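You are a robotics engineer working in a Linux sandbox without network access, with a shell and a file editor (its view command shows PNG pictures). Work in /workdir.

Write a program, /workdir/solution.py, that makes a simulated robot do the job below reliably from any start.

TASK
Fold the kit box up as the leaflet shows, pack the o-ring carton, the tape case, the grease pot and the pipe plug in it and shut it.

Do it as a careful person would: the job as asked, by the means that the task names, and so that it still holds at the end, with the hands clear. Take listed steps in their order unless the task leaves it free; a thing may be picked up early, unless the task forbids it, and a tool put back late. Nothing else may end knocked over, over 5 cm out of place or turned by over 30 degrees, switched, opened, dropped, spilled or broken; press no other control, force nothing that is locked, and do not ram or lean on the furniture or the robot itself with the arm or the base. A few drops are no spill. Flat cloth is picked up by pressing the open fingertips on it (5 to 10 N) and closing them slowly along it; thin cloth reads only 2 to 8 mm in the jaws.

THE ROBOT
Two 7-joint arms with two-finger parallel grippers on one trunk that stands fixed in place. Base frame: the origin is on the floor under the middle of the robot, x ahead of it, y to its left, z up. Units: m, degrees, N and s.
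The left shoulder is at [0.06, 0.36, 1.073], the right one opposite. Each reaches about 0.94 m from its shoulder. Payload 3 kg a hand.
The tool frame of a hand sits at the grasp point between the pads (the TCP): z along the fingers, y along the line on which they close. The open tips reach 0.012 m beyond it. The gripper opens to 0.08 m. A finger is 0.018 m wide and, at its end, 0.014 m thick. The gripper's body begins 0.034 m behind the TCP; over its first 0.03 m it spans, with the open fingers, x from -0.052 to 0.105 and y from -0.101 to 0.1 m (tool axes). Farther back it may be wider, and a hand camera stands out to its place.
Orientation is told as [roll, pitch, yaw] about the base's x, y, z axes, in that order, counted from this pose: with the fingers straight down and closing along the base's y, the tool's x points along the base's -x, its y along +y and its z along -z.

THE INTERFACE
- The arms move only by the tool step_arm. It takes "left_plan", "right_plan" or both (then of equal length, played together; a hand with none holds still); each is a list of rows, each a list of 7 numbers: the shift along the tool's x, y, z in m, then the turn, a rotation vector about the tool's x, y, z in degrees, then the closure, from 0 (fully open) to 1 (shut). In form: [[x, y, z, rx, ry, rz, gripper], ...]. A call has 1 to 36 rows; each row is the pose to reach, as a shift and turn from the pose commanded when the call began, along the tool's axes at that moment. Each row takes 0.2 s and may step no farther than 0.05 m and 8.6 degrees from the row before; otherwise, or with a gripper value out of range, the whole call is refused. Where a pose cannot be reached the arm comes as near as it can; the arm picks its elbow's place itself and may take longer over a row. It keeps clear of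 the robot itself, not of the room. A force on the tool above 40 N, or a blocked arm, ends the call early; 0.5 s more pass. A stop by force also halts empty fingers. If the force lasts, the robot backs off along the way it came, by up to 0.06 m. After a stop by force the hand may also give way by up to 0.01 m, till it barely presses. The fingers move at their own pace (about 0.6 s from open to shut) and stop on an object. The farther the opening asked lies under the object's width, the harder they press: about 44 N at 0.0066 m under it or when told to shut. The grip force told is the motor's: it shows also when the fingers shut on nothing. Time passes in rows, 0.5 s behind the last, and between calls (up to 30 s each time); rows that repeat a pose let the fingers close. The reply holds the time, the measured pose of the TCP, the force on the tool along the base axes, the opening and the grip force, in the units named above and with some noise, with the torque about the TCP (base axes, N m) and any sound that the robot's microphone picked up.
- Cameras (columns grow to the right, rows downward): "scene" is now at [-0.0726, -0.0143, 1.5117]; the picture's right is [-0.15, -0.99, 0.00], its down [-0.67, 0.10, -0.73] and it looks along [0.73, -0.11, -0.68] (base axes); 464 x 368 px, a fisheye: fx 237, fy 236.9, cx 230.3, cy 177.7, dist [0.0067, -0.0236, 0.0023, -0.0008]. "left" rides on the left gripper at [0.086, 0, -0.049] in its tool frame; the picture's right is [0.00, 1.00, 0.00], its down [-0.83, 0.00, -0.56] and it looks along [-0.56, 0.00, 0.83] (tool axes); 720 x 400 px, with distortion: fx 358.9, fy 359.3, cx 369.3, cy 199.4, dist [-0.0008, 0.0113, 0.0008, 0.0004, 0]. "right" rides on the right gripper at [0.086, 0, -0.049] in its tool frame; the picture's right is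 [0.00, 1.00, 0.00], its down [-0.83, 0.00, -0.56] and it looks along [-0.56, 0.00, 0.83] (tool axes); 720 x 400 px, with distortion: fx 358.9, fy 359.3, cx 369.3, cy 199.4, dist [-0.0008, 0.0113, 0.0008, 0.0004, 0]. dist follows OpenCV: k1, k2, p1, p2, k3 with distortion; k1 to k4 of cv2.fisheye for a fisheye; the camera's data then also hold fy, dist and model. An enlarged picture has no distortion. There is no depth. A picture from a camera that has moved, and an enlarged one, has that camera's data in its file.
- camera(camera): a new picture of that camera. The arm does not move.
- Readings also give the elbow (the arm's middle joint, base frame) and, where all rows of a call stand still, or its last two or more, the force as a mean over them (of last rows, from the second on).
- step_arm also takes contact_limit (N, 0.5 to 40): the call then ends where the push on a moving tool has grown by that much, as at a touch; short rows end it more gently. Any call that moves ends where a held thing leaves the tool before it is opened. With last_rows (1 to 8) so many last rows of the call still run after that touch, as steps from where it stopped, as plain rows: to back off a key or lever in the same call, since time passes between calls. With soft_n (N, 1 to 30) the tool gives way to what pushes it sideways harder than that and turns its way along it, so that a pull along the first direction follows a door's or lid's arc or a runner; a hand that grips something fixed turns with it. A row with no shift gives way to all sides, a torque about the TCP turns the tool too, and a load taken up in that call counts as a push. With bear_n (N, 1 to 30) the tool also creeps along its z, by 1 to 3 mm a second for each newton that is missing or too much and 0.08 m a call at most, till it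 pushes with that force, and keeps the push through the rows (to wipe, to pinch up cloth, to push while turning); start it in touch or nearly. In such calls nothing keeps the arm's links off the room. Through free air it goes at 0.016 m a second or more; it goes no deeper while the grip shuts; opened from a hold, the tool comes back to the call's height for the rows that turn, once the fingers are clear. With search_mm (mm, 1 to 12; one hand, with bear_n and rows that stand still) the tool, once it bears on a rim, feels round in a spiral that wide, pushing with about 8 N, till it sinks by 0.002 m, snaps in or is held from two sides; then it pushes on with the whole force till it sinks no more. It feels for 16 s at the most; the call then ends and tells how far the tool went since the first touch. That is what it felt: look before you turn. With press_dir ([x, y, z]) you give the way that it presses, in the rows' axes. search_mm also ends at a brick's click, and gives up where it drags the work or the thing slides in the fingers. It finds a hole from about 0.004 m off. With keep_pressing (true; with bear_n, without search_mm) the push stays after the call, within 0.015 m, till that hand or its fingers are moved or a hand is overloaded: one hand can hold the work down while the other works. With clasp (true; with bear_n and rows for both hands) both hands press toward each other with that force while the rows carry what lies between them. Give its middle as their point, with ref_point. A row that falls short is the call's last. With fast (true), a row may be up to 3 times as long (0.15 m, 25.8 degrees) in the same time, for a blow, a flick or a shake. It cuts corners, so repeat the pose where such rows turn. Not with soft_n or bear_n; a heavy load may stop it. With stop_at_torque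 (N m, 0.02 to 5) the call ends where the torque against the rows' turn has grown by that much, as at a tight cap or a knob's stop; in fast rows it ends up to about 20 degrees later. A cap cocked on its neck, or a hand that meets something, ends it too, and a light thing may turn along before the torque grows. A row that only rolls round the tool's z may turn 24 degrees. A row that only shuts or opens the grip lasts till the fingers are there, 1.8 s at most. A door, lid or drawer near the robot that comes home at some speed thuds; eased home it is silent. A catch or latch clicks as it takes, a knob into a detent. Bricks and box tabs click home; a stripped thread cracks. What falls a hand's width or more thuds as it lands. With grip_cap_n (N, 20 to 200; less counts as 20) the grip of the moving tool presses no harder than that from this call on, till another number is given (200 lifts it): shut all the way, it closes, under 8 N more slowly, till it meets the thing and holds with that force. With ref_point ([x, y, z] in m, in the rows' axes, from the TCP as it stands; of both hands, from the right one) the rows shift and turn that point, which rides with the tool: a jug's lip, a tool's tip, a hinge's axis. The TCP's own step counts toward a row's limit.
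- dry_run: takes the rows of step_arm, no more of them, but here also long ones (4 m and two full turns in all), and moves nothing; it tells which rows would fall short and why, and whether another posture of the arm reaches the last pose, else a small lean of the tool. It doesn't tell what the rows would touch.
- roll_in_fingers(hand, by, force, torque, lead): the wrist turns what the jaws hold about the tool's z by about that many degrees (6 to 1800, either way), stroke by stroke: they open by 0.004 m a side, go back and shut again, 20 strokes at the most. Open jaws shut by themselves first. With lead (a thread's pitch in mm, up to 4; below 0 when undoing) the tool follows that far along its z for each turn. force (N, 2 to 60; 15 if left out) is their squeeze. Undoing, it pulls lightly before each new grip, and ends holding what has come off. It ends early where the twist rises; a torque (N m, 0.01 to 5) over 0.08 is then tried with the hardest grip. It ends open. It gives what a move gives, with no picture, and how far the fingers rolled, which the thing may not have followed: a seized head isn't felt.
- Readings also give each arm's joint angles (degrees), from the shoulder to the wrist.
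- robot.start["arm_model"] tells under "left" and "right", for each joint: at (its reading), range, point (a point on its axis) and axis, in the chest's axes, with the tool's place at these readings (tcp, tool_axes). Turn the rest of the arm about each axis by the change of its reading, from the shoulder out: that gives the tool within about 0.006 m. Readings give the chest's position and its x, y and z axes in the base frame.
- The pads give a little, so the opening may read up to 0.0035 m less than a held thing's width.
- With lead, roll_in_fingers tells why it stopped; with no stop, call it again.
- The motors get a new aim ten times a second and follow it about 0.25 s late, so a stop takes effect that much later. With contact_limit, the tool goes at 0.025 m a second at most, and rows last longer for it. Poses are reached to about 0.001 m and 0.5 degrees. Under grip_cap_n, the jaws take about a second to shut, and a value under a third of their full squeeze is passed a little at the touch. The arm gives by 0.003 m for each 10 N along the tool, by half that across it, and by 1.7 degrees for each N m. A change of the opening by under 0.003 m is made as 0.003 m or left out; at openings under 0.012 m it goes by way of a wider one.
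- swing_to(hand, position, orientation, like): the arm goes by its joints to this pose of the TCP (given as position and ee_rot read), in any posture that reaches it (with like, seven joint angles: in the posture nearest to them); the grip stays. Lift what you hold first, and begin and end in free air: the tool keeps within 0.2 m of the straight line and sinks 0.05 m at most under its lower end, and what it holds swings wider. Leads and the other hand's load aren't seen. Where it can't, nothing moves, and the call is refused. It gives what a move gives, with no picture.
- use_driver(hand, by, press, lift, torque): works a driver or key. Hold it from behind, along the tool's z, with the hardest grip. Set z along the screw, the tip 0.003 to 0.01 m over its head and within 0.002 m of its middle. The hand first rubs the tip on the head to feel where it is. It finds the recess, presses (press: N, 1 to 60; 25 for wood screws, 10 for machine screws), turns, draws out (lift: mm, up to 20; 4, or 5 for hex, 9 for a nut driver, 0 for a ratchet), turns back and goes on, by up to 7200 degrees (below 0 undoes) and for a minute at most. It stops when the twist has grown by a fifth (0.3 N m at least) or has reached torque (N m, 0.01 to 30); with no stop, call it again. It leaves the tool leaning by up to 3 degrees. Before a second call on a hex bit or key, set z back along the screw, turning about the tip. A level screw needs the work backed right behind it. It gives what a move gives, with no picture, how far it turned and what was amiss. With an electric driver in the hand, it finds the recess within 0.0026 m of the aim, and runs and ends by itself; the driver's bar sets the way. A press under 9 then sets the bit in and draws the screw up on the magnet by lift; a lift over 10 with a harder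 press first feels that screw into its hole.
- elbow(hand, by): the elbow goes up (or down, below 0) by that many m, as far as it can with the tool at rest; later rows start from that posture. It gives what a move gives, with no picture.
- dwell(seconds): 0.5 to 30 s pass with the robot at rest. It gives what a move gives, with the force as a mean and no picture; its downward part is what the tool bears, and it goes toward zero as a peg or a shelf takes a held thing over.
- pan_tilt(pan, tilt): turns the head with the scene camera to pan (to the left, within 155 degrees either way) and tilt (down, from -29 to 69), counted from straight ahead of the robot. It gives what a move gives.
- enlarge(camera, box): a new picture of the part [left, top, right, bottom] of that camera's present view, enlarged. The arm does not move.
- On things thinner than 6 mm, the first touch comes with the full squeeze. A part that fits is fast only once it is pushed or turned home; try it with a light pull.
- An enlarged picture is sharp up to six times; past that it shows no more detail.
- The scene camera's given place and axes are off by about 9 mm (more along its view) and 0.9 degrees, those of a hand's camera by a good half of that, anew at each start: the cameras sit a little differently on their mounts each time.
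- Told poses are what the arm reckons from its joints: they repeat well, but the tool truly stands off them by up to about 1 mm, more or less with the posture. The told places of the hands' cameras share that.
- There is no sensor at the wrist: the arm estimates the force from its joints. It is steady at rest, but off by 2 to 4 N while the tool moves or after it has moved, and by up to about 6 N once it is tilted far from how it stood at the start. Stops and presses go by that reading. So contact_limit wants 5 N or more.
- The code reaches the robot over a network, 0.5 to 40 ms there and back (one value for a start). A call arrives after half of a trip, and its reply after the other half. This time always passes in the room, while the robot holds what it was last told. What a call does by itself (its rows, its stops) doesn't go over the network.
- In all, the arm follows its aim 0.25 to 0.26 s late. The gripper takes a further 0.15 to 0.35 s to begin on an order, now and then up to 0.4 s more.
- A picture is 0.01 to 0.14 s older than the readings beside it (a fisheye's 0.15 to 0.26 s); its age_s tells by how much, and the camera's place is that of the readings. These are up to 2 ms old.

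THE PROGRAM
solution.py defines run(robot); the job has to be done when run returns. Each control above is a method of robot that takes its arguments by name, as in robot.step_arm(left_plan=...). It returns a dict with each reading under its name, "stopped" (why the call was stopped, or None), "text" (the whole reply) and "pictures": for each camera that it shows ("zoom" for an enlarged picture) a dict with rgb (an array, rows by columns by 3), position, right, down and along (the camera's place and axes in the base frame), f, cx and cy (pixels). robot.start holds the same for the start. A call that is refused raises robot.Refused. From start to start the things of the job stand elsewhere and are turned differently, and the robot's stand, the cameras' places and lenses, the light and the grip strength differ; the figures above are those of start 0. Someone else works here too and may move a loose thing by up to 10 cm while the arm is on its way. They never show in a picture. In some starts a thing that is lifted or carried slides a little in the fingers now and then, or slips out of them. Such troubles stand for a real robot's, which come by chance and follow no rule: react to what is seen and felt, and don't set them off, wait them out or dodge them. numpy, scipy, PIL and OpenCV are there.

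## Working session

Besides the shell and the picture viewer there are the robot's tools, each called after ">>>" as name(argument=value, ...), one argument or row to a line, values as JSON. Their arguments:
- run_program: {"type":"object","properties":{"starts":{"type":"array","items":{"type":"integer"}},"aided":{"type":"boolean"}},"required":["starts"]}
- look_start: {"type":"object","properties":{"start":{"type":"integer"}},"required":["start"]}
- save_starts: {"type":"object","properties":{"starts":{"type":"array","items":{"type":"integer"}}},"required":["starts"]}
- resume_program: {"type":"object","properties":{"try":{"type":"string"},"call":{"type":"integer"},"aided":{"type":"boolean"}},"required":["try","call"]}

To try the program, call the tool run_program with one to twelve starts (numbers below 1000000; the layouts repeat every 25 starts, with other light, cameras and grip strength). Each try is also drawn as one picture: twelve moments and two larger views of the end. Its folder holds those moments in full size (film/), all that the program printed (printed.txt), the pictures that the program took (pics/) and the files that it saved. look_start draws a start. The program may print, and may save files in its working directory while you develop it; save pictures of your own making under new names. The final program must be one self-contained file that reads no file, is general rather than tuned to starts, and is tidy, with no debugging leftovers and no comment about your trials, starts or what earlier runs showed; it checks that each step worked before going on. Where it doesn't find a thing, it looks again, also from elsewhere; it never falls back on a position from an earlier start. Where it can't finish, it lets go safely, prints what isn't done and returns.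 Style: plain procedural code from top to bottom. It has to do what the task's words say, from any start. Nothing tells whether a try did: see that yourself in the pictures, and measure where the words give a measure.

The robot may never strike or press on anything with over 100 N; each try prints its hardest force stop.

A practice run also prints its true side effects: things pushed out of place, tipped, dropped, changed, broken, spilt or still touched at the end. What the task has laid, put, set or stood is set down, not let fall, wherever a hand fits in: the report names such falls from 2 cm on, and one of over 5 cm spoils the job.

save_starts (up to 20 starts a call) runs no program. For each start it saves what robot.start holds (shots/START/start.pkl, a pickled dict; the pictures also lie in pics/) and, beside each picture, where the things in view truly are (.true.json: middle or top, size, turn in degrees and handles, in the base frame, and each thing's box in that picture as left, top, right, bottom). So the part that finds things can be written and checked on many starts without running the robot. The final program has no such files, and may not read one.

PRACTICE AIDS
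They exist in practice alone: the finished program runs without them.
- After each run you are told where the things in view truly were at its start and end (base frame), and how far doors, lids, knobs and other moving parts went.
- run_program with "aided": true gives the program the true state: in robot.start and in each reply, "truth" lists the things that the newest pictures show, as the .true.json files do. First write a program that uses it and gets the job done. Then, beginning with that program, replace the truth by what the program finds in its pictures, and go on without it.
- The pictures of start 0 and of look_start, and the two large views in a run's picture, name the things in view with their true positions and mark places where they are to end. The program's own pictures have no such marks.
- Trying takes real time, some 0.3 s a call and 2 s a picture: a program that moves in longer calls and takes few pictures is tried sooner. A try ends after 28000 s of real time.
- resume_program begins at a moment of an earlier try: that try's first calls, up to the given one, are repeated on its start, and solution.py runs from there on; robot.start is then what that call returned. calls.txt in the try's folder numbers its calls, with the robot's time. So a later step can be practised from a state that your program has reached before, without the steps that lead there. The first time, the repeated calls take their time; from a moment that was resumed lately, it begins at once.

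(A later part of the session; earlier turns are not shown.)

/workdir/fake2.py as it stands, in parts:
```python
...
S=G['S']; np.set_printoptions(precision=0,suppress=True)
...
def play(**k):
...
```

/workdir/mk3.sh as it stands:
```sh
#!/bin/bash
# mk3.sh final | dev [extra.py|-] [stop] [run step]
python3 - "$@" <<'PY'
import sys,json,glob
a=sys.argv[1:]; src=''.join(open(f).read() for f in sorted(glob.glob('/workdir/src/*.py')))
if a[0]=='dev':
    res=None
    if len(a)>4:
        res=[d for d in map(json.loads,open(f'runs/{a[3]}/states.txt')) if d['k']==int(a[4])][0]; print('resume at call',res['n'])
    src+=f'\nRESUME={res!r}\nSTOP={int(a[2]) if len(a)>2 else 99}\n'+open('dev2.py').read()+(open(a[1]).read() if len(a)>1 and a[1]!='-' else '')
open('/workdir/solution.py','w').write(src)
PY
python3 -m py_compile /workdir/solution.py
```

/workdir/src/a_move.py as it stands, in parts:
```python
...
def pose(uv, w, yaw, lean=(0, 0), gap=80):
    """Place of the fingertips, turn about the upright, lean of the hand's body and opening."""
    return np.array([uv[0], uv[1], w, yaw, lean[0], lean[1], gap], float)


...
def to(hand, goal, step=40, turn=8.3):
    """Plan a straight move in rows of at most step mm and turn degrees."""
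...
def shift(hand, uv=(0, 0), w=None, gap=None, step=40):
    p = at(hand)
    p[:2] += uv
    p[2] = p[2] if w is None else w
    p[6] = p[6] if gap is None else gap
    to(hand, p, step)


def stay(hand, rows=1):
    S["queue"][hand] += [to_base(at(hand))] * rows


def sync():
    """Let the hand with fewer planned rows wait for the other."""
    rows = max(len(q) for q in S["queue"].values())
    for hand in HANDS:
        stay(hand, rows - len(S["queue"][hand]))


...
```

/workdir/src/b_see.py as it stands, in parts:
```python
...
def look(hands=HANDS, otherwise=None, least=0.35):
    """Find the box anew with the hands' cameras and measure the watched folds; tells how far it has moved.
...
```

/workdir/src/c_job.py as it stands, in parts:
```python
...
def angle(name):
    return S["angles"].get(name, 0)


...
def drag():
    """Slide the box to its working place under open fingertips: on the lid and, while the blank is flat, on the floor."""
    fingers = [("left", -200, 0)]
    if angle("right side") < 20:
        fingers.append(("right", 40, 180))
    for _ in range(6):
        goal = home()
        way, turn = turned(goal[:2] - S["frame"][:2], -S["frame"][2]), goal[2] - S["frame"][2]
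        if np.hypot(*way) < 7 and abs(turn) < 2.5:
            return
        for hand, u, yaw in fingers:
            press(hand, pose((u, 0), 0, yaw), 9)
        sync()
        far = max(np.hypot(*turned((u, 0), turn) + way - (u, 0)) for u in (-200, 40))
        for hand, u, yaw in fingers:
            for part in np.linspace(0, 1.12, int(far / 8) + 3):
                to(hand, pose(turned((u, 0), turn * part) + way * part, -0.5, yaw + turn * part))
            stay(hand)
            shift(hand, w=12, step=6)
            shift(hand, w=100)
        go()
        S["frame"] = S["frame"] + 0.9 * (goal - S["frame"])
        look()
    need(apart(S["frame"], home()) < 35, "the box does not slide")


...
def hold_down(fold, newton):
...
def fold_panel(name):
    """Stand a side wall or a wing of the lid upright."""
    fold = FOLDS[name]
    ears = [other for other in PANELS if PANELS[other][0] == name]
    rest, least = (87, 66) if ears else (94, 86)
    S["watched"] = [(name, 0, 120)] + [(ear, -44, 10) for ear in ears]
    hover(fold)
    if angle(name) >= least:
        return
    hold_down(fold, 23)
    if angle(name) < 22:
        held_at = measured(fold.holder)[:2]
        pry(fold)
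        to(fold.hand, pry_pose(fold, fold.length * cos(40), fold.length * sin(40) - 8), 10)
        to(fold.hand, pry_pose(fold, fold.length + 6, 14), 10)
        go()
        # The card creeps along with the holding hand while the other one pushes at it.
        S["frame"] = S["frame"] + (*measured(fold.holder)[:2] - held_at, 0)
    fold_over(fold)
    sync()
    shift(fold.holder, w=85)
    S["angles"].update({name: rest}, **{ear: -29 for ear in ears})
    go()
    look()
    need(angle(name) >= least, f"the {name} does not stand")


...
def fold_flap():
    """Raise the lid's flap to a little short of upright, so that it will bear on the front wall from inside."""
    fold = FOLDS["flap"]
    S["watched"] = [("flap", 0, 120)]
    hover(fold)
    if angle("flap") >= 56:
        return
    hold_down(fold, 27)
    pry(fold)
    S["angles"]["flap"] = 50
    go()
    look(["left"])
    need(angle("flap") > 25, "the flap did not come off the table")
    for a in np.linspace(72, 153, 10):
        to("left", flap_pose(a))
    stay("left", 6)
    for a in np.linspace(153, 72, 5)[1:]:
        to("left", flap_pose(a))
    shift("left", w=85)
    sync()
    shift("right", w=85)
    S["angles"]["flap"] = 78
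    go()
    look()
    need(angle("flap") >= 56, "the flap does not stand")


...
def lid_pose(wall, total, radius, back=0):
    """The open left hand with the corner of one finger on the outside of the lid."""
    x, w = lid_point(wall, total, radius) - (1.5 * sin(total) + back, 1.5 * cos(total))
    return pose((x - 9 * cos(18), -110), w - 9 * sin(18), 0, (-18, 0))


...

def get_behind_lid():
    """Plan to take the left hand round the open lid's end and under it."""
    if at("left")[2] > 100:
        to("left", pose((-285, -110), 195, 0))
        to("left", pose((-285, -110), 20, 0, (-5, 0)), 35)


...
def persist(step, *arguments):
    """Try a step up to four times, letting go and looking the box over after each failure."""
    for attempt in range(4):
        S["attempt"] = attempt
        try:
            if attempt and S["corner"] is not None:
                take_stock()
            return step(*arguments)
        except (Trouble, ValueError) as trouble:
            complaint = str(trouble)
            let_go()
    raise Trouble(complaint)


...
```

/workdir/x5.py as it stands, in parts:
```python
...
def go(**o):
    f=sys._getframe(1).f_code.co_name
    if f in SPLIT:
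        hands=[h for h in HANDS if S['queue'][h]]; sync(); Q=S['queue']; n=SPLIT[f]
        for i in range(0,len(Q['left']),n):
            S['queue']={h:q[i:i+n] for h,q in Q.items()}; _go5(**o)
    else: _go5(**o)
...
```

View /workdir/runs/064_start381/film.png

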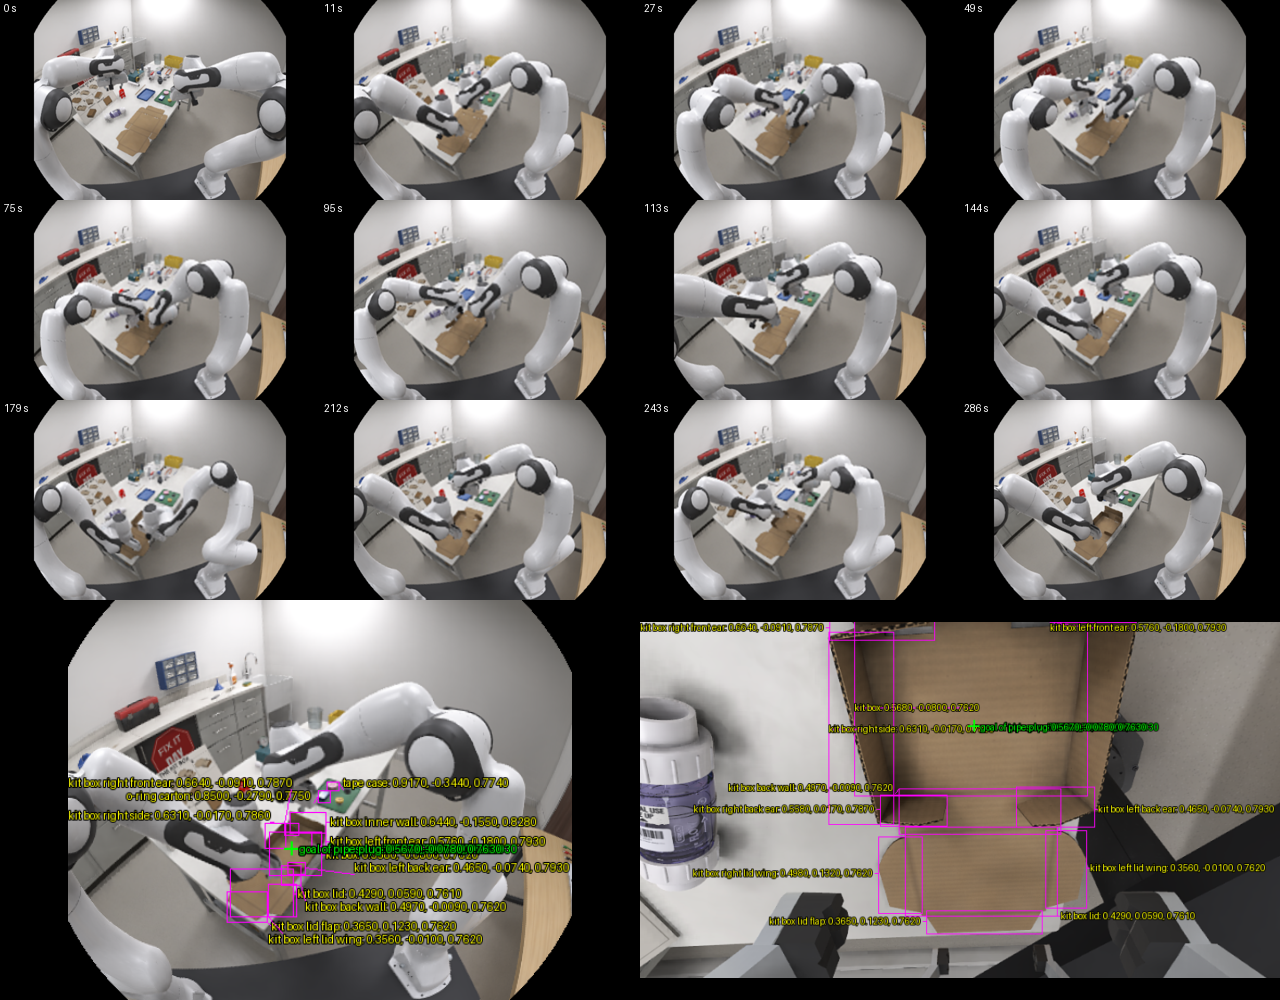

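```bash
cd /workdir && for r in 064_start387 064_start384; do sed -E 's/ q\[[^]]*\]//g' runs/$r/log.txt | sed -n '/== 10 /,/== 11 /p;/== 15 /,$p' | grep -v "^   !" | cut -c1-150 | head -19; done; echo; for d in runs/05[679]* runs/06[34]*; do t=$(sed -n '/== 10 /,/== 11 /p' $d/log.txt | grep "look@" | tail -1 | grep -oE "BW=.*lid=[^ ]*"); f=$(sed -n '/== 9 /,/== 10 /p' $d/log.txt | grep "look@" | tail -1 | grep -oE "flap=[0-9]*"); b=$(sed -n '/== 15 /,$p' $d/log.txt | grep "^#.* L\[" | head -1 | sed -E 's/.*\| //'); [ -n "$t" ] && echo "$(basename $d | sed 's/_start/_/') $f $t :: $b"; done | cut -c1-110
```

```text
== 10 @88 fold up the back wall
#89 t=253 L[-276 40 86] F[-1 0 -1] g44.1 R[45 -86 85] F[0 -1 1] g35.9 |  box[1.9 0.1 -0.1]
   look@91 moved [-0.2 -0.9 0.0] sup 0.70 BW=0(0.7) lid=0(0.7) err [-2.2 0.8 0.1] home 5
#92 t=258 L[-269 40 21.6] F[1 -1 -1] g2.7 R[44 -86 26.1] F[-1 1 4] g2.7 | flap=85 box[0.7 1.0 -0.1]
#93 t=263 L[-140 39 211] F[-1 -1 4] g2.7 R[-15.4 -87 26.3] F[2 -1 3] g2.7 | flap=33 LBE=89 lid=11 box[-59 1.1 -0.1]
#94 t=271 L[-240 -110 43] F[-2 1 -2] g80.0 R[45 -86 26.6] F[2 -1 2] g2.7 | BW=35 flap=67 LBE=85 lid=0 box[2.1 1.0 -0.1]
#95 t=279 L[-201 -110 79] F[0 1 -3] g80.0 R[44 -86 26.4] F[-0 -0 4] g2.7 | BW=41 lid=10 box[1.4 0.3 -0.1]
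#96 t=283 L[-224 -110 79] F[-1 1 -3] g80.0 R[70 -0.1 120] F[-1 -0 1] g80.0 |  box[1.4 0.3 -0.1]
   look@98 moved [0.9 -0.0 0.0] sup 0.74 BW=42(0.1) lid=6(0.1) err [-0.5 0.1 0.1] home 6
== 11 @98 pack the o-ring carton
== 15 @156 shut the lid
#157 t=372 R[70 -0.0 120] F[-2 0 2] g80.0 |  box[0.4 0.9 -0.6]
   look@158 moved [-0.4 0.4 -0.6] sup 0.83 err [-1.0 0.1 0.0] home 5
FAULT (15, 'shut', 1) 0.8 None
#159 t=377 L[-30 -110 87] F[-4 1 -0] g80.0 R[89 -110 39] F[4 -0 2] g80.0 | BW=90 LBE=90 lid=53 box[2.2 0.6 -0.0]
TROUBLE 159 injected
#160 t=380 L[-29.5 -110 101] F[-2 1 -2] g80.0 R[88 -111 100] F[-1 0 0] g80.0 | lid=42 box[7.1 1.3 2.0]
#161 t=383 L[-200 -0.4 211] F[-1 0 -0] g80.0 R[71 -0.4 210] F[-0 -0 3] g80.0 | lid=23 box[26.9 -0.1 10.0]
   look@165 moved [10.6 -2.5 9.6] sup 0.18 BW=68(0.2) lid=56(0.2) err [-13.3 9.9 -0.4] home 46
== 10 @97 fold up the back wall
#98 t=268 L[-275 40 86] F[0 -1 -2] g44.1 R[45 -86 86] F[-2 -0 0] g36.2 |  box[0.8 0.5 0.1]
   look@100 moved [0.6 -1.1 -0.3] sup 0.58 BW=0(0.6) lid=0(0.7) err [-1.3 -1.0 -0.4] home 7
#101 t=273 L[-269 39 20.8] F[0 0 -0] g2.9 R[45 -87 25.5] F[-3 2 1] g2.9 | flap=85 box[0.2 0.2 0.4]
#102 t=278 L[-139 40 209] F[-5 -3 2] g2.9 R[-15.0 -86 25.7] F[-0 -0 -0] g2.9 | flap=32 LBE=89 lid=10 box[-59 -0.3 -0.6]
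#103 t=286 L[-240 -111 42] F[-2 0 -3] g79.8 R[45 -87 25.5] F[0 1 1] g2.9 | flap=67 LBE=86 LS=90 lid=0 box[0.9 -0.6 0.4]
#104 t=294 L[-201 -110 80] F[1 -2 -2] g79.8 R[45 -87 25.4] F[-0 0 -0] g2.9 | lid=11 box[0.9 -0.6 0.4]
#105 t=298 L[-223 -110 80] F[-1 -2 -0] g79.8 R[70 -0.1 120] F[-1 1 0] g79.5 |  box[0.9 -0.6 0.4]
   look@107 moved [0.2 -1.4 -0.3] sup 0.72 BW=42(0.1) lid=16(0.1) err [-1.1 -0.1 -0.7] home 7
== 11 @107 pack the o-ring carton
== 15 @161 shut the lid
#162 t=384 R[70 0.1 120] F[-2 1 -0] g80.0 |  box[-0.0 -0.6 -0.5]
   look@163 moved [-0.7 -0.6 -0.2] sup 0.79 err [-0.4 0.5 0.3] home 6
#164 t=391 L[-5.7 -110 77] F[-1 1 2] g79.8 R[88 -110 38] F[-1 1 0] g80.0 | BW=90 LBE=90 lid=69 box[0.6 1.4 0.7]
#165 t=398 L[-2.5 -110 64] F[-1 -1 2] g79.8 R[77 10.0 57] F[1 0 1] g80.0 | flap=96 lid=82 box[1.3 0.7 0.7]
#166 t=404 L[0.7 -110 50] F[-1 -0 15] g79.8 R[112 9.5 65] F[-3 0 1] g80.0 | flap=88 lid=92 box[2.0 0.0 0.7]
#167 t=408 L[-170 -0.5 130] F[0 -1 0] g79.8 R[130 -0.6 100] F[-2 2 -1] g80.0 | BW=87 flap=86 RBE=89 box[2.0 0.0 0.7]
   look@169 moved [1.8 -0.5 0.8] sup 0.81 BW=88(0.3) lid=92(0.2) err [-0.5 -0.2 0.0] home 5
real 828

056_0 flap=76 BW=42(0.1) lid=22(0.1) :: BW=90 LBE=90 lid=69 box[1.5 0.7 0.8]
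056_11 flap=78 BW=44(0.1) lid=32(0.0) :: BW=90 IW=90 LBE=90 lid=69 WT=89 box[0.6 -1.5 1.1]
056_17 flap=78 BW=42(0.1) lid=6(0.1) :: BW=90 LBE=90 lid=69 box[1.7 -0.3 0.3]
056_22 flap=80 BW=44(0.1) lid=22(0.1) :: BW=90 LBE=90 lid=69 box[1.1 -0.9 0.4]
057_26 flap=78 BW=44(0.1) lid=22(0.0) :: BW=90 LBE=90 lid=69 box[1.8 -1.0 -0.3]
057_27 flap=80 BW=42(0.1) lid=0(0.1) :: BW=90 LBE=90 lid=69 box[1.1 0.4 0.5]
057_29 flap=78 BW=40(0.1) lid=10(0.1) :: BW=90 LBE=90 lid=69 box[0.2 -1.1 -0.0]
057_33 flap=78 BW=44(0.1) lid=22(0.1) :: BW=90 LBE=90 lid=69 box[1.1 0.6 0.2]
057_35 flap=80 BW=42(0.1) lid=8(0.1) :: BW=90 LBE=90 lid=69 box[1.0 0.2 0.6]
057_38 flap=78 BW=40(0.1) lid=10(0.0) :: 
057_43 flap=78 BW=42(0.1) lid=12(0.1) :: BW=90 LBE=90 lid=70 box[1.7 0.6 0.6]
057_45 flap=78 BW=40(0.1) lid=14(0.0) :: BW=90 LBE=90 lid=69 box[1.9 0.2 0.5]
057_48 flap=80 BW=42(0.1) lid=8(0.1) :: BW=90 LBE=90 lid=69 box[0.8 0.9 0.5]
059_101 flap=78 BW=42(0.1) lid=12(0.1) :: 
059_102 flap=76 BW=42(0.1) lid=14(0.0) :: 
059_103 flap=78 BW=42(0.1) lid=14(0.1) :: 
059_104 flap=78 BW=42(0.1) lid=12(0.1) ::  box[0.8 -0.1 0.3]
059_106 flap=78 BW=42(0.1) lid=24(0.1) ::  box[1.1 0.3 0.4]
059_107 flap=78 BW=42(0.1) lid=20(0.1) ::  box[0.7 -0.2 -0.5]
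059_108 flap=78 BW=40(0.1) lid=8(0.1) ::  box[-0.3 -0.3 0.3]
059_109 flap=78 BW=44(0.1) lid=24(0.1) ::  box[-49 40 -11.7]
059_112 flap=80 BW=46(0.1) lid=18(0.0) ::  box[-1.2 -0.4 0.5]
059_114 flap=80 BW=12(0.0) lid=62(0.0) ::  box[-1.3 0.5 -0.1]
063_305 flap=80 BW=40(0.1) lid=4(0.1) :: BW=90 LBE=90 lid=68 box[1.7 -0.4 0.3]
063_309 flap=76 BW=40(0.1) lid=10(0.1) :: BW=90 LBE=90 lid=68 box[1.8 0.9 -0.0]
063_316 flap=78 BW=44(0.1) lid=26(0.1) :: BW=90 LBE=90 lid=69 box[1.0 -0.9 0.3]
063_320 flap=76 BW=44(0.1) lid=20(0.0) :: BW=90 LBE=90 lid=69 box[0.0 0.1 0.4]
063_323 flap=80 BW=44(0.1) lid=8(0.1) :: BW=90 LBE=90 lid=69 box[1.8 -3.1 0.0]
063_325 flap=80 BW=40(0.1) lid=2(0.1) ::  box[0.7 -0.5 -0.1]
063_331 flap=78 BW=40(0.1) lid=10(0.1) :: BW=90 LBE=90 lid=69 box[1.1 -0.7 1.0]
063_339 flap=78 BW=42(0.1) lid=12(0.1) :: BW=90 LBE=90 lid=70 box[2.8 0.2 -0.7]
063_345 flap=78 BW=40(0.1) lid=8(0.1) :: BW=90 LBE=90 lid=69 box[0.6 0.1 -0.0]
063_349 flap=80 BW=40(0.1) lid=10(0.0) :: BW=90 LBE=90 lid=70 box[1.1 -0.9 -0.4]
063_354 flap=80 BW=40(0.1) lid=8(0.1) :: BW=90 LBE=90 lid=69 box[0.6 2.1 0.9]
063_359 flap=78 BW=44(0.1) lid=22(0.1) :: BW=90 LBE=90 lid=69 box[1.3 -0.6 0.3]
064_382 flap=78 BW=40(0.1) lid=2(0.1) :: BW=90 LBE=90 lid=69 box[0.4 1.1 -0.1]
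064_383 flap=78 BW=44(0.1) lid=14(0.1) :: BW=90 LBE=90 lid=69 box[2.1 -1.0 -0.0]
064_384 flap=78 BW=42(0.1) lid=16(0.1) :: BW=90 LBE=90 lid=69 box[0.6 1.4 0.7]
064_385 flap=68 BW=36(0.1) lid=0(0.1) :: BW=39 flap=81 lid=12 box[212 -1.7 0.8]
064_387 flap=78 BW=42(0.1) lid=6(0.1) :: BW=90 LBE=90 lid=53 box[2.2 0.6 -0.0]
```

```bash
cd /workdir && sed -E 's/ q\[[^]]*\]//g' runs/064_start382/log.txt | sed -n '/== 15 /,$p' | grep -v "^   !" | cut -c1-150 | head -30; python3 - <<'E'
c=open('/workdir/src/c_job.py').read()
def rep(a,b):
    global c
    assert c.count(a)==1,(c.count(a),a); c=c.replace(a,b)
rep('''            stay(hand)
            shift(hand, w=12, step=6)
            shift(hand, w=100)
        go()
        S["frame"] = S["frame"] + 0.9 * (goal - S["frame"])
        look()''','''            stay(hand)
        done = 0.9 if play() else 0.4
        for hand, _, _ in fingers:
            shift(hand, w=12, step=6)
            shift(hand, w=100)
        go()
        S["frame"] = S["frame"] + done * (goal - S["frame"])
        look()''')
rep('''    if angle(name) >= least:
        return
    hold_down(fold, 23)''','''    if angle(name) >= rest - 6:
        return
    hold_down(fold, 23)''')
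rep('''    if angle("flap") >= 56:
        return''','''    if angle("flap") >= 72:
        return''')
rep('''    get_behind_lid()
    to("left", lid_pose(50, 80, 45, 8), 20)
    for u, w, step in ((100, 70, 25), (100, 38, 25), (88, 38, 5)):
        to("right", pose((u, -110), w, 180, (20, 0)), step)
    sync()
    for wall''','''    get_behind_lid()
    for u, w, step in ((100, 70, 25), (100, 38, 25), (88, 38, 5)):
        to("right", pose((u, -110), w, 180, (20, 0)), step)
    sync()
    to("left", lid_pose(50, 80, 45, 8), 20)
    for wall''')
rep('''"""Try a step up to four times, letting go and looking the box over after each failure."""
    for attempt in range(4):''','''"""Try a step up to five times, letting go and looking the box over after each failure."""
    for attempt in range(5):''')
open('/workdir/src/c_job.py','w').write(c)
E
python3 fake2.py 2>&1 | grep -v FAR | tr '\n' ';' | cut -c1-900
```

```text
== 15 @165 shut the lid
#166 t=390 R[69 0.2 120] F[1 0 2] g80.1 |  box[1.4 1.1 -0.4]
   look@167 moved [-0.4 -0.0 -0.4] sup 0.71 err [-2.1 0.6 0.1] home 7
#168 t=397 L[-6.5 -110 78] F[-2 1 1] g79.8 R[88 -110 38] F[2 -1 1] g80.1 | BW=90 LBE=90 lid=69 box[0.4 1.1 -0.1]
FAULT (15, 'shut', 2) 0 skip
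#169 t=404 L[0.3 -110 54] F[-8 1 18] g79.8 R[112 9.5 66] F[0 -2 0] g80.1 | flap=2 lid=88 box[2.6 0.4 0.9]
#170 t=406 L[0.4 -110 54] F[-7 1 18] g79.8 R[112 9.5 66] F[0 -2 0] g80.1 |  box[2.6 0.4 0.9]
#171 t=410 L[-170 -0.2 130] F[-0 0 -2] g79.8 R[130 -0.5 100] F[1 -1 1] g80.1 | BW=49 flap=35 lid=51 box[4.0 0.4 0.9]
   look@173 moved [2.5 -1.0 0.9] sup 0.36 BW=66(0.1) lid=100(0.0) err [-2.1 0.0 -0.1] home 6
   look@173 moved [2.5 -1.0 0.9] sup 0.36 BW=64(0.1) lid=100(0.0) err [-2.1 0.0 -0.1] home 6
TROUBLE 173 the box does not have the shape it should
#174 t=414 L[-170 -0.2 130] F[-1 0 -2] g79.8 R[129 -0.3 100] F[2 -0 1] g80.1 |  box[4.0 0.4 0.9]
#175 t=416 L[-201 0.3 210] F[-2 0 -2] g79.8 R[69 -0.2 211] F[2 1 -0] g80.1 |  box[4.0 0.4 0.9]
   look@180 moved [2.0 -0.2 1.1] sup 0.82 BW=56(0.4) lid=44(0.4) err [-1.9 1.0 0.1] home 5
#181 t=422 R[69 -0.1 120] F[1 0 1] g80.1 |  box[2.0 0.6 -0.1]
   look@182 moved [0.4 -0.8 0.1] sup 0.75 BW=56(0.1) lid=46(0.1) err [-2.1 0.1 0.2] home 6
#183 t=431 L[-6.9 -110 79] F[-8 -1 6] g79.8 R[91 -111 39] F[11 0 -0] g80.1 | BW=85 flap=22 lid=74 box[0.9 0.7 0.8]
#184 t=436 L[-2.2 -109 66] F[-0 -0 1] g79.8 R[75 9.0 57] F[1 1 -1] g80.1 | flap=92 lid=83 box[-0.5 0.7 1.8]
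#185 t=443 L[0.6 -109 50] F[-3 -0 12] g79.8 R[111 9.3 65] F[1 -2 -1] g80.1 | flap=87 lid=93 box[-1.9 0.7 1.8]
#186 t=447 L[-170 0.4 130] F[-0 -0 -2] g79.8 R[129 -0.1 100] F[1 -1 0] g80.1 | BW=88 flap=85 lid=95 RBE=89 box[-1.9 0.7 1.8]
   look@188 moved [-2.2 -0.5 1.5] sup 0.64 BW=90(0.3) lid=94(0.2) err [-1.0 -0.7 -0.3] home 9
real 892
survey 0;drag 4;fold_panel right side 15;  CLOSE 7 [-26. 100.  85.   0.   0.   2.  80.] [ 26. -42.  85.  90.  -0. -10.  60.];  CLOSE 1 [-26.  73.  33.   0.   0.   2.  80.] [ 26. -42.  -4.  90.   0. -10.  60.];  CLOSE 8 [-26.  60.   6.  90.  -0.  22.   0.] [ 26. -42.  -4.  90.   0. -10.  60.];fold_panel left side 43;  CLOSE 7 [-26.  40.  -3. -90.  -0.  20.  60.] [ 32. -68.  36. 180.  -0.  -2.  80.];fold_ears 74;fold_front_wall 109;  CLOSE 2 [-35.  86.  24.   0. -10.   0.   0.] [ 69. -45.  69.  90.   0.   0.  36.];  CLOSE 2 [-35.  86.  57.   0. -10.   0.  44.] [ 71. -45.   8.  90.   0.   0.  36.];fold_panel right wing 140;  CLOSE 9 [-230.   88.   85.    0.    0.    2.   80.] [-175.  -50.   85.   90.   -0.  -10.   50.];  CLOSE 2 [-230.   60.   30.    0.    0.    2.   80.] [-175.  -50.   -4.   90.   -0.  -10.   50.];fold_panel left wing 167;  CLOSE 5 [-228.   45.   85.  -90.   -0.   18.   40
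```

```bash
cd /workdir && rm -rf keep/src_067 && cp -r src keep/src_067 && ./mk3.sh final && wc -l solution.py
```

```text
1529 solution.py
```

>>> run_program(
  starts=[400,401,402,403,404,405,406,407,408,409,410,411],
)

```text
start 400: the program ran to its end; ended at 404 s after 166 calls; force stops 0; side effects: none; picture: runs/067_start400/film.png
truly, at the start (base frame, m): kit box middle [0.645, -0.037, 0.761], turned 68.0 degrees; o-ring carton middle [0.872, -0.244, 0.775], turned -32.0 degrees; kit box inside top [0.644, -0.036, 0.763], turned 68.0 degrees; tape case middle [0.95, -0.295, 0.774], turned -32.0 degrees; grease pot middle [0.828, -0.316, 0.775], turned -32.0 degrees; pipe plug middle [0.907, -0.365, 0.775], turned -17.0 degrees; kit box lid flap middle [0.379, 0.07, 0.761], turned to 0.0 degrees (shut 90.0, open 0.0); kit box lid middle [0.463, 0.036, 0.761], turned to -0.0 degrees (shut 90.0, open 0.0); kit box left lid wing middle [0.423, -0.056, 0.761], turned to 0.0 degrees (shut 90.0, open 0.0); kit box right lid wing middle [0.498, 0.13, 0.761], turned to 0.0 degrees (shut 90.0, open 0.0); kit box back wall middle [0.552, 0.001, 0.761], turned to 0.0 degrees (shut 90.0, open 0.0); kit box left back ear middle [0.511, -0.102, 0.761], turned to 0.0 degrees (shut 90.0, open 0.0); kit box left side middle [0.604, -0.14, 0.761], turned to -0.0 degrees (shut 90.0, open 0.0); kit box right back ear middle [0.594, 0.103, 0.761], turned to -0.0 degrees (shut 90.0, open 0.0); kit box left front ear middle [0.699, -0.178, 0.761], turned to 0.0 degrees (shut 90.0, open 0.0); kit box right side middle [0.687, 0.066, 0.761], turned to -0.0 degrees (shut 90.0, open 0.0)
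truly, at the end (base frame, m): kit box middle [0.619, -0.062, 0.761], turned 46.0 degrees; kit box wall top middle [0.671, -0.113, 0.81], turned to 89.1 degrees (shut 90.0, open 0.0); kit box front wall middle [0.674, -0.115, 0.786], turned to 89.4 degrees (shut 90.0, open 0.0); kit box lid flap middle [0.665, -0.107, 0.792], turned to 87.7 degrees (shut 90.0, open 0.0); kit box lid middle [0.614, -0.057, 0.811], turned to 91.8 degrees (shut 90.0, open 0.0); kit box back wall middle [0.563, -0.007, 0.786], turned to 87.3 degrees (shut 90.0, open 0.0); kit box left lid wing middle [0.56, -0.116, 0.792], turned to 95.5 degrees (shut 90.0, open 0.0); kit box right lid wing middle [0.672, -0.001, 0.792], turned to 94.7 degrees (shut 90.0, open 0.0); kit box left side middle [0.558, -0.123, 0.786], turned to 90.0 degrees (shut 90.0, open 0.0); kit box right side middle [0.679, 0.0, 0.786], turned to 89.5 degrees (shut 90.0, open 0.0); green goods tray middle [0.888, -0.304, 0.766], turned -32.0 degrees; blue parts tray middle [0.948, -0.077, 0.77], turned -43.0 degrees; outlet tailpiece middle [0.753, 0.154, 0.791], turned -159.0 degrees; outlet union nut middle [0.746, 0.172, 0.791], turned 21.0 degrees; clear check valve middle [0.724, 0.229, 0.791], turned 21.0 degrees; inlet union nut middle [0.702, 0.286, 0.791], turned -159.0 degrees
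truly, parts that move: kit box lid flap turns from 90 (shut) to 0 (open) degrees: 0 at the start, 0 to 96.8 on the way, 87.7 at the end; kit box lid turns from 90 (shut) to 0 (open) degrees: -0 at the start, -0 to 92.1 on the way, 91.8 at the end; kit box left lid wing turns from 90 (shut) to 0 (open) degrees: 0 at the start, 0 to 163.8 on the way, 95.5 at the end; kit box right lid wing turns from 90 (shut) to 0 (open) degrees: 0 at the start, 0 to 164.8 on the way, 94.7 at the end; kit box back wall turns from 90 (shut) to 0 (open) degrees: 0 at the start, -0.2 to 90.6 on the way, 87.3 at the end; kit box left back ear turns from 90 (shut) to 0 (open) degrees: 0 at the start, -30.4 to 90.1 on the way, 89.4 at the end; kit box left side turns from 90 (shut) to 0 (open) degrees: -0 at the start, -0 to 148.4 on the way, 90 at the end; kit box right back ear turns from 90 (shut) to 0 (open) degrees: -0 at the start, -28.8 to 89.4 on the way, 89.4 at the end
The box is folded, packed and shut.

start 401: the program ran to its end; ended at 398 s after 166 calls; force stops 0; side effects: none; picture: runs/067_start401/film.png
truly, at the start (base frame, m): kit box middle [0.565, -0.074, 0.761], turned 28.0 degrees; o-ring carton middle [0.835, -0.327, 0.775], turned -38.0 degrees; kit box inside top [0.564, -0.072, 0.763], turned 28.0 degrees; tape case middle [0.907, -0.386, 0.774], turned -38.0 degrees; grease pot middle [0.783, -0.393, 0.775], turned -38.0 degrees; pipe plug middle [0.856, -0.451, 0.775], turned -23.0 degrees; outlet tailpiece middle [0.717, 0.048, 0.791], turned -159.0 degrees; outlet union nut middle [0.711, 0.066, 0.791], turned 21.0 degrees; kit box right side middle [0.663, -0.022, 0.761], turned to -0.0 degrees (shut 90.0, open 0.0);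 kit box back wall middle [0.518, 0.016, 0.761], turned to 0.0 degrees (shut 90.0, open 0.0); kit box right back ear middle [0.616, 0.066, 0.761], turned to -0.0 degrees (shut 90.0, open 0.0); clear check valve middle [0.689, 0.123, 0.791], turned 21.0 degrees; kit box front wall middle [0.612, -0.163, 0.761], turned to 0.0 degrees (shut 90.0, open 0.0); kit box right front ear middle [0.711, -0.113, 0.761], turned to 0.0 degrees (shut 90.0, open 0.0); kit box left front ear middle [0.515, -0.216, 0.761], turned to 0.0 degrees (shut 90.0, open 0.0); inlet union nut middle [0.667, 0.18, 0.791], turned -159.0 degrees
truly, at the end (base frame, m): kit box middle [0.582, -0.171, 0.761], turned 46.0 degrees; kit box wall top middle [0.634, -0.222, 0.81], turned to 89.2 degrees (shut 90.0, open 0.0); kit box front wall middle [0.637, -0.225, 0.786], turned to 89.4 degrees (shut 90.0, open 0.0); kit box lid flap middle [0.628, -0.216, 0.793], turned to 87.9 degrees (shut 90.0, open 0.0); kit box lid middle [0.577, -0.166, 0.811], turned to 91.5 degrees (shut 90.0, open 0.0); kit box back wall middle [0.526, -0.117, 0.786], turned to 87.3 degrees (shut 90.0, open 0.0); kit box left lid wing middle [0.523, -0.225, 0.793], turned to 96.4 degrees (shut 90.0, open 0.0); kit box right lid wing middle [0.635, -0.111, 0.793], turned to 94.8 degrees (shut 90.0, open 0.0); kit box left side middle [0.521, -0.233, 0.786], turned to 89.9 degrees (shut 90.0, open 0.0); kit box right side middle [0.642, -0.109, 0.786], turned to 89.5 degrees (shut 90.0, open 0.0); green goods tray middle [0.844, -0.388, 0.766], turned -38.0 degrees; blue parts tray middle [0.912, -0.183, 0.77], turned -43.0 degrees; outlet tailpiece middle [0.717, 0.048, 0.791], turned -159.0 degrees; outlet union nut middle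 [0.711, 0.066, 0.791], turned 21.0 degrees; clear check valve middle [0.689, 0.123, 0.791], turned 21.0 degrees; inlet union nut middle [0.667, 0.18, 0.791], turned -159.0 degrees
truly, parts that move: kit box right side turns from 90 (shut) to 0 (open) degrees: -0 at the start, -0 to 144 on the way, 89.5 at the end; kit box back wall turns from 90 (shut) to 0 (open) degrees: 0 at the start, -0.4 to 90.5 on the way, 87.3 at the end; kit box right back ear turns from 90 (shut) to 0 (open) degrees: -0 at the start, -29 to 89.4 on the way, 89.4 at the end; kit box front wall turns from 90 (shut) to 0 (open) degrees: 0 at the start, 0 to 90.4 on the way, 89.4 at the end; kit box right front ear turns from 90 (shut) to 0 (open) degrees: 0 at the start, -31.4 to 89.9 on the way, 89.6 at the end; kit box left front ear turns from 90 (shut) to 0 (open) degrees: 0 at the start, -31.6 to 89.9 on the way, 89.6 at the end; kit box lid turns from 90 (shut) to 0 (open) degrees: -0 at the start, -0.1 to 92.1 on the way, 91.5 at the end; kit box wall top turns from 90 (shut) to 0 (open) degrees: 0 at the start, 0 to 97.8 on the way, 89.2 at the end
The box is folded, packed and shut.

start 402: the program ran to its end; ended at 398 s after 170 calls; force stops 0; side effects: none; picture: runs/067_start402/film.png
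truly, at the start (base frame, m): kit box middle [0.641, 0.007, 0.761], turned 54.0 degrees; o-ring carton middle [0.866, -0.232, 0.775], turned -43.0 degrees; kit box inside top [0.639, 0.008, 0.763], turned 54.0 degrees; tape case middle [0.933, -0.297, 0.774], turned -43.0 degrees; grease pot middle [0.809, -0.294, 0.775], turned -43.0 degrees; pipe plug middle [0.878, -0.357, 0.775], turned -28.0 degrees; kit box lid middle [0.482, 0.122, 0.761], turned to -0.0 degrees (shut 90.0, open 0.0); kit box left lid wing middle [0.421, 0.042, 0.761], turned to 0.0 degrees (shut 90.0, open 0.0); kit box back wall middle [0.559, 0.066, 0.761], turned to 0.0 degrees (shut 90.0, open 0.0); kit box left back ear middle [0.495, -0.024, 0.761], turned to -0.0 degrees (shut 90.0, open 0.0); kit box lid flap middle [0.408, 0.175, 0.761], turned to 0.0 degrees (shut 90.0, open 0.0); kit box right lid wing middle [0.538, 0.205, 0.761], turned to 0.0 degrees (shut 90.0, open 0.0); kit box left side middle [0.576, -0.083, 0.761], turned to -0.0 degrees (shut 90.0, open 0.0); kit box right back ear middle [0.624, 0.155, 0.761], turned to -0.0 degrees (shut 90.0, open 0.0); kit box right side middle [0.706, 0.096, 0.761], turned to -0.0 degrees (shut 90.0, open 0.0); outlet tailpiece middle [0.753, 0.154, 0.791], turned -159.0 degrees
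truly, at the end (base frame, m): kit box middle [0.621, -0.068, 0.761], turned 45.0 degrees; kit box wall top middle [0.673, -0.12, 0.81], turned to 88.7 degrees (shut 90.0, open 0.0); kit box front wall middle [0.675, -0.122, 0.786], turned to 89.4 degrees (shut 90.0, open 0.0); kit box lid flap middle [0.667, -0.114, 0.79], turned to 86.9 degrees (shut 90.0, open 0.0); kit box lid middle [0.616, -0.063, 0.809], turned to 92.7 degrees (shut 90.0, open 0.0); kit box back wall middle [0.566, -0.013, 0.786], turned to 87.4 degrees (shut 90.0, open 0.0); kit box left lid wing middle [0.561, -0.122, 0.791], turned to 95.3 degrees (shut 90.0, open 0.0); kit box left side middle [0.56, -0.129, 0.786], turned to 89.9 degrees (shut 90.0, open 0.0); kit box right lid wing middle [0.675, -0.008, 0.791], turned to 94.1 degrees (shut 90.0, open 0.0); kit box right side middle [0.682, -0.006, 0.786], turned to 89.6 degrees (shut 90.0, open 0.0); green goods tray middle [0.871, -0.294, 0.766], turned -43.0 degrees; blue parts tray middle [0.948, -0.078, 0.77], turned -43.0 degrees; outlet tailpiece middle [0.753, 0.154, 0.791], turned -159.0 degrees; outlet union nut middle [0.746, 0.171, 0.791], turned 21.0 degrees; clear check valve middle [0.724, 0.228, 0.791], turned 21.0 degrees; inlet union nut middle [0.702, 0.286, 0.791], turned -159.0 degrees
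truly, parts that move: kit box lid turns from 90 (shut) to 0 (open) degrees: -0 at the start, -0.2 to 92.7 on the way, 92.7 at the end; kit box left lid wing turns from 90 (shut) to 0 (open) degrees: 0 at the start, 0 to 164.8 on the way, 95.3 at the end; kit box back wall turns from 90 (shut) to 0 (open) degrees: 0 at the start, -0.5 to 90.6 on the way, 87.4 at the end; kit box left back ear turns from 90 (shut) to 0 (open) degrees: -0 at the start, -31.6 to 90.1 on the way, 89.4 at the end; kit box lid flap turns from 90 (shut) to 0 (open) degrees: 0 at the start, 0 to 99.8 on the way, 86.9 at the end; kit box right lid wing turns from 90 (shut) to 0 (open) degrees: 0 at the start, 0 to 165 on the way, 94.1 at the end; kit box left side turns from 90 (shut) to 0 (open) degrees: -0 at the start, -0 to 148.7 on the way, 89.9 at the end; kit box right back ear turns from 90 (shut) to 0 (open) degrees: -0 at the start, -28.9 to 89.4 on the way, 89.4 at the end
The box is folded, packed and shut.

start 403: the program ran to its end; ended at 424 s after 187 calls; force stops 0; side effects: none; picture: runs/067_start403/film.png
truly, at the start (base frame, m): kit box middle [0.546, -0.146, 0.761], turned 71.0 degrees; o-ring carton middle [0.79, -0.375, 0.775], turned -46.0 degrees; kit box inside top [0.545, -0.146, 0.763], turned 71.0 degrees; tape case middle [0.853, -0.443, 0.774], turned -46.0 degrees; grease pot middle [0.73, -0.433, 0.775], turned -46.0 degrees; pipe plug middle [0.794, -0.5, 0.775], turned -31.0 degrees; kit box right lid wing middle [0.39, 0.013, 0.761], turned to 0.0 degrees (shut 90.0, open 0.0); kit box lid middle [0.361, -0.083, 0.761], turned to -0.0 degrees (shut 90.0, open 0.0); kit box right back ear middle [0.487, -0.009, 0.761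], turned to -0.0 degrees (shut 90.0, open 0.0); kit box back wall middle [0.451, -0.114, 0.761], turned to 0.0 degrees (shut 90.0, open 0.0); kit box left side middle [0.51, -0.251, 0.761], turned to -0.0 degrees (shut 90.0, open 0.0); kit box lid flap middle [0.275, -0.053, 0.761], turned to 0.0 degrees (shut 90.0, open 0.0); kit box left back ear middle [0.416, -0.218, 0.761], turned to 0.0 degrees (shut 90.0, open 0.0); kit box left lid wing middle [0.325, -0.176, 0.761], turned to 0.0 degrees (shut 90.0, open 0.0); kit box right side middle [0.582, -0.041, 0.761], turned to -0.0 degrees (shut 90.0, open 0.0); kit box left front ear middle [0.607, -0.284, 0.761], turned to 0.0 degrees (shut 90.0, open 0.0)
truly, at the end (base frame, m): kit box middle [0.548, -0.207, 0.761], turned 45.0 degrees; kit box wall top middle [0.6, -0.259, 0.81], turned to 89.5 degrees (shut 90.0, open 0.0); kit box front wall middle [0.602, -0.262, 0.786], turned to 89.4 degrees (shut 90.0, open 0.0); kit box lid flap middle [0.594, -0.253, 0.793], turned to 87.9 degrees (shut 90.0, open 0.0); kit box lid middle [0.543, -0.202, 0.811], turned to 91.6 degrees (shut 90.0, open 0.0); kit box back wall middle [0.493, -0.152, 0.786], turned to 87.3 degrees (shut 90.0, open 0.0); kit box left lid wing middle [0.488, -0.261, 0.793], turned to 96.5 degrees (shut 90.0, open 0.0); kit box right lid wing middle [0.601, -0.148, 0.793], turned to 96.5 degrees (shut 90.0, open 0.0); kit box left side middle [0.487, -0.269, 0.786], turned to 90.2 degrees (shut 90.0, open 0.0); kit box right side middle [0.609, -0.146, 0.786], turned to 89.5 degrees (shut 90.0, open 0.0); green goods tray middle [0.791, -0.437, 0.766], turned -46.0 degrees; blue parts tray middle [0.877, -0.219, 0.77], turned -43.0 degrees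; outlet tailpiece middle [0.682, 0.013, 0.791], turned -159.0 degrees; outlet union nut middle [0.675, 0.03, 0.791], turned 21.0 degrees; clear check valve middle [0.653, 0.087, 0.791], turned 21.0 degrees; inlet union nut middle [0.631, 0.144, 0.791], turned -159.0 degrees
truly, parts that move: kit box right lid wing turns from 90 (shut) to 0 (open) degrees: 0 at the start, 0 to 164.8 on the way, 96.5 at the end; kit box lid turns from 90 (shut) to 0 (open) degrees: -0 at the start, -0 to 92.1 on the way, 91.6 at the end; kit box right back ear turns from 90 (shut) to 0 (open) degrees: -0 at the start, -29 to 89.4 on the way, 89.4 at the end; kit box back wall turns from 90 (shut) to 0 (open) degrees: 0 at the start, -0.5 to 90.5 on the way, 87.3 at the end; kit box left side turns from 90 (shut) to 0 (open) degrees: -0 at the start, -0 to 149.3 on the way, 90.2 at the end; kit box lid flap turns from 90 (shut) to 0 (open) degrees: 0 at the start, 0 to 96.1 on the way, 87.9 at the end; kit box left back ear turns from 90 (shut) to 0 (open) degrees: 0 at the start, -33.6 to 90.1 on the way, 89.4 at the end; kit box left lid wing turns from 90 (shut) to 0 (open) degrees: 0 at the start, 0 to 165.7 on the way, 96.5 at the end
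The box is folded, packed and shut.

start 404: the program ran to its end; ended at 403 s after 166 calls; force stops 0; side effects: none; picture: runs/067_start404/film.png
truly, at the start (base frame, m): kit box middle [0.643, -0.054, 0.761], turned 45.0 degrees; o-ring carton middle [0.888, -0.222, 0.775], turned -45.0 degrees; kit box inside top [0.641, -0.053, 0.763], turned 45.0 degrees; tape case middle [0.952, -0.289, 0.774], turned -45.0 degrees; grease pot middle [0.829, -0.282, 0.775], turned -45.0 degrees; pipe plug middle [0.895, -0.347, 0.775], turned -30.0 degrees; kit box left side middle [0.564, -0.133, 0.761], turned to -0.0 degrees (shut 90.0, open 0.0); kit box left front ear middle [0.637, -0.205, 0.761], turned to 0.0 degrees (shut 90.0, open 0.0); kit box lid middle [0.504, 0.084, 0.761], turned to -0.0 degrees (shut 90.0, open 0.0); kit box right lid wing middle [0.572, 0.157, 0.761], turned to 0.0 degrees (shut 90.0, open 0.0); kit box lid flap middle [0.439, 0.149, 0.761], turned to 0.0 degrees (shut 90.0, open 0.0); kit box left back ear middle [0.494, -0.062, 0.761], turned to -0.0 degrees (shut 90.0, open 0.0); kit box back wall middle [0.571, 0.017, 0.761], turned to 0.0 degrees (shut 90.0, open 0.0); kit box right back ear middle [0.65, 0.095, 0.761], turned to -0.0 degrees (shut 90.0, open 0.0); kit box left lid wing middle [0.431, 0.015, 0.761], turned to 0.0 degrees (shut 90.0, open 0.0); clear check valve middle [0.724, 0.229, 0.791], turned 21.0 degrees
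truly, at the end (base frame, m): kit box middle [0.622, -0.064, 0.761], turned 45.0 degrees; kit box wall top middle [0.674, -0.116, 0.81], turned to 88.9 degrees (shut 90.0, open 0.0); kit box front wall middle [0.677, -0.118, 0.786], turned to 89.4 degrees (shut 90.0, open 0.0); kit box lid flap middle [0.668, -0.11, 0.792], turned to 87.6 degrees (shut 90.0, open 0.0); kit box back wall middle [0.567, -0.01, 0.786], turned to 87.3 degrees (shut 90.0, open 0.0); kit box lid middle [0.617, -0.059, 0.81], turned to 91.9 degrees (shut 90.0, open 0.0); kit box left lid wing middle [0.563, -0.119, 0.792], turned to 95.9 degrees (shut 90.0, open 0.0); kit box right lid wing middle [0.676, -0.004, 0.792], turned to 94.0 degrees (shut 90.0, open 0.0); kit box left side middle [0.561, -0.126, 0.786], turned to 90.0 degrees (shut 90.0, open 0.0); kit box right side middle [0.683, -0.003, 0.786], turned to 89.5 degrees (shut 90.0, open 0.0); green goods tray middle [0.89, -0.284, 0.766], turned -45.0 degrees; blue parts tray middle [0.948, -0.077, 0.77], turned -43.0 degrees; outlet tailpiece middle [0.753, 0.154, 0.791], turned -159.0 degrees; outlet union nut middle [0.746, 0.172, 0.791], turned 21.0 degrees; clear check valve middle [0.724, 0.229, 0.791], turned 21.0 degrees; inlet union nut middle [0.702, 0.286, 0.791], turned -159.0 degrees
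truly, parts that move: kit box left side turns from 90 (shut) to 0 (open) degrees: -0 at the start, -0 to 148.6 on the way, 90 at the end; kit box left front ear turns from 90 (shut) to 0 (open) degrees: 0 at the start, -31.3 to 89.9 on the way, 89.6 at the end; kit box lid turns from 90 (shut) to 0 (open) degrees: -0 at the start, -0 to 92.1 on the way, 91.9 at the end; kit box right lid wing turns from 90 (shut) to 0 (open) degrees: 0 at the start, 0 to 164.9 on the way, 94 at the end; kit box lid flap turns from 90 (shut) to 0 (open) degrees: 0 at the start, 0 to 96.5 on the way, 87.6 at the end; kit box left back ear turns from 90 (shut) to 0 (open) degrees: -0 at the start, -31.2 to 90.1 on the way, 89.4 at the end; kit box back wall turns from 90 (shut) to 0 (open) degrees: 0 at the start, -0.4 to 90.5 on the way, 87.3 at the end; kit box right back ear turns from 90 (shut) to 0 (open) degrees: -0 at the start, -28.8 to 89.4 on the way, 89.4 at the end
The box is folded, packed and shut.

start 405: the program ran to its end; ended at 392 s after 167 calls; force stops 1, the hardest at 40 N; side effects: none; picture: runs/067_start405/film.png
truly, at the start (base frame, m): kit box middle [0.543, -0.096, 0.761], turned 56.0 degrees; o-ring carton middle [0.826, -0.318, 0.775], turned -45.0 degrees; kit box inside top [0.541, -0.095, 0.763], turned 56.0 degrees; tape case middle [0.891, -0.385, 0.774], turned -45.0 degrees; grease pot middle [0.767, -0.378, 0.775], turned -45.0 degrees; pipe plug middle [0.833, -0.444, 0.775], turned -30.0 degrees; kit box right side middle [0.605, -0.005, 0.761], turned to -0.0 degrees (shut 90.0, open 0.0); kit box right back ear middle [0.523, 0.051, 0.761], turned to -0.0 degrees (shut 90.0, open 0.0); outlet tailpiece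 middle [0.717, 0.048, 0.791], turned -159.0 degrees; outlet union nut middle [0.711, 0.066, 0.791], turned 21.0 degrees; kit box back wall middle [0.46, -0.039, 0.761], turned to 0.0 degrees (shut 90.0, open 0.0); kit box right front ear middle [0.69, -0.063, 0.761], turned to 0.0 degrees (shut 90.0, open 0.0); clear check valve middle [0.689, 0.123, 0.791], turned 21.0 degrees; kit box front wall middle [0.626, -0.153, 0.761], turned to 0.0 degrees (shut 90.0, open 0.0); kit box wall top middle [0.648, -0.169, 0.761], turned to 0.0 degrees (shut 90.0, open 0.0); kit box left side middle [0.48, -0.188, 0.761], turned to -0.0 degrees (shut 90.0, open 0.0)
truly, at the end (base frame, m): kit box middle [0.584, -0.172, 0.761], turned 47.0 degrees; kit box wall top middle [0.638, -0.222, 0.81], turned to 89.1 degrees (shut 90.0, open 0.0); kit box front wall middle [0.64, -0.225, 0.786], turned to 89.4 degrees (shut 90.0, open 0.0); kit box lid flap middle [0.631, -0.217, 0.789], turned to 86.6 degrees (shut 90.0, open 0.0); kit box lid middle [0.579, -0.167, 0.809], turned to 93.0 degrees (shut 90.0, open 0.0); kit box back wall middle [0.528, -0.118, 0.786], turned to 87.4 degrees (shut 90.0, open 0.0); kit box left lid wing middle [0.526, -0.227, 0.791], turned to 97.0 degrees (shut 90.0, open 0.0); kit box right lid wing middle [0.637, -0.11, 0.791], turned to 93.9 degrees (shut 90.0, open 0.0); kit box left side middle [0.525, -0.235, 0.786], turned to 90.1 degrees (shut 90.0, open 0.0); kit box right side middle [0.644, -0.109, 0.786], turned to 89.6 degrees (shut 90.0, open 0.0); green goods tray middle [0.829, -0.38, 0.766], turned -45.0 degrees; blue parts tray middle [0.912, -0.183, 0.77], turned -43.0 degrees; outlet tailpiece middle [0.717, 0.048, 0.791], turned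 -159.0 degrees; outlet union nut middle [0.711, 0.066, 0.791], turned 21.0 degrees; clear check valve middle [0.689, 0.123, 0.791], turned 21.0 degrees; inlet union nut middle [0.667, 0.18, 0.791], turned -159.0 degrees
truly, parts that move: kit box right side turns from 90 (shut) to 0 (open) degrees: -0 at the start, -0 to 143.3 on the way, 89.6 at the end; kit box right back ear turns from 90 (shut) to 0 (open) degrees: -0 at the start, -28.3 to 89.4 on the way, 89.4 at the end; kit box back wall turns from 90 (shut) to 0 (open) degrees: 0 at the start, -0.5 to 90.5 on the way, 87.4 at the end; kit box right front ear turns from 90 (shut) to 0 (open) degrees: 0 at the start, -30.3 to 90 on the way, 89.6 at the end; kit box front wall turns from 90 (shut) to 0 (open) degrees: 0 at the start, 0 to 90.5 on the way, 89.4 at the end; kit box wall top turns from 90 (shut) to 0 (open) degrees: 0 at the start, 0 to 97.7 on the way, 89.1 at the end; kit box left side turns from 90 (shut) to 0 (open) degrees: -0 at the start, -0 to 149.2 on the way, 90.1 at the end; kit box lid turns from 90 (shut) to 0 (open) degrees: -0 at the start, -0.1 to 93 on the way, 93 at the end
The box is folded, packed and shut.

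start 406: the program ran to its end; ended at 397 s after 169 calls; force stops 0; side effects: none; picture: runs/067_start406/film.png
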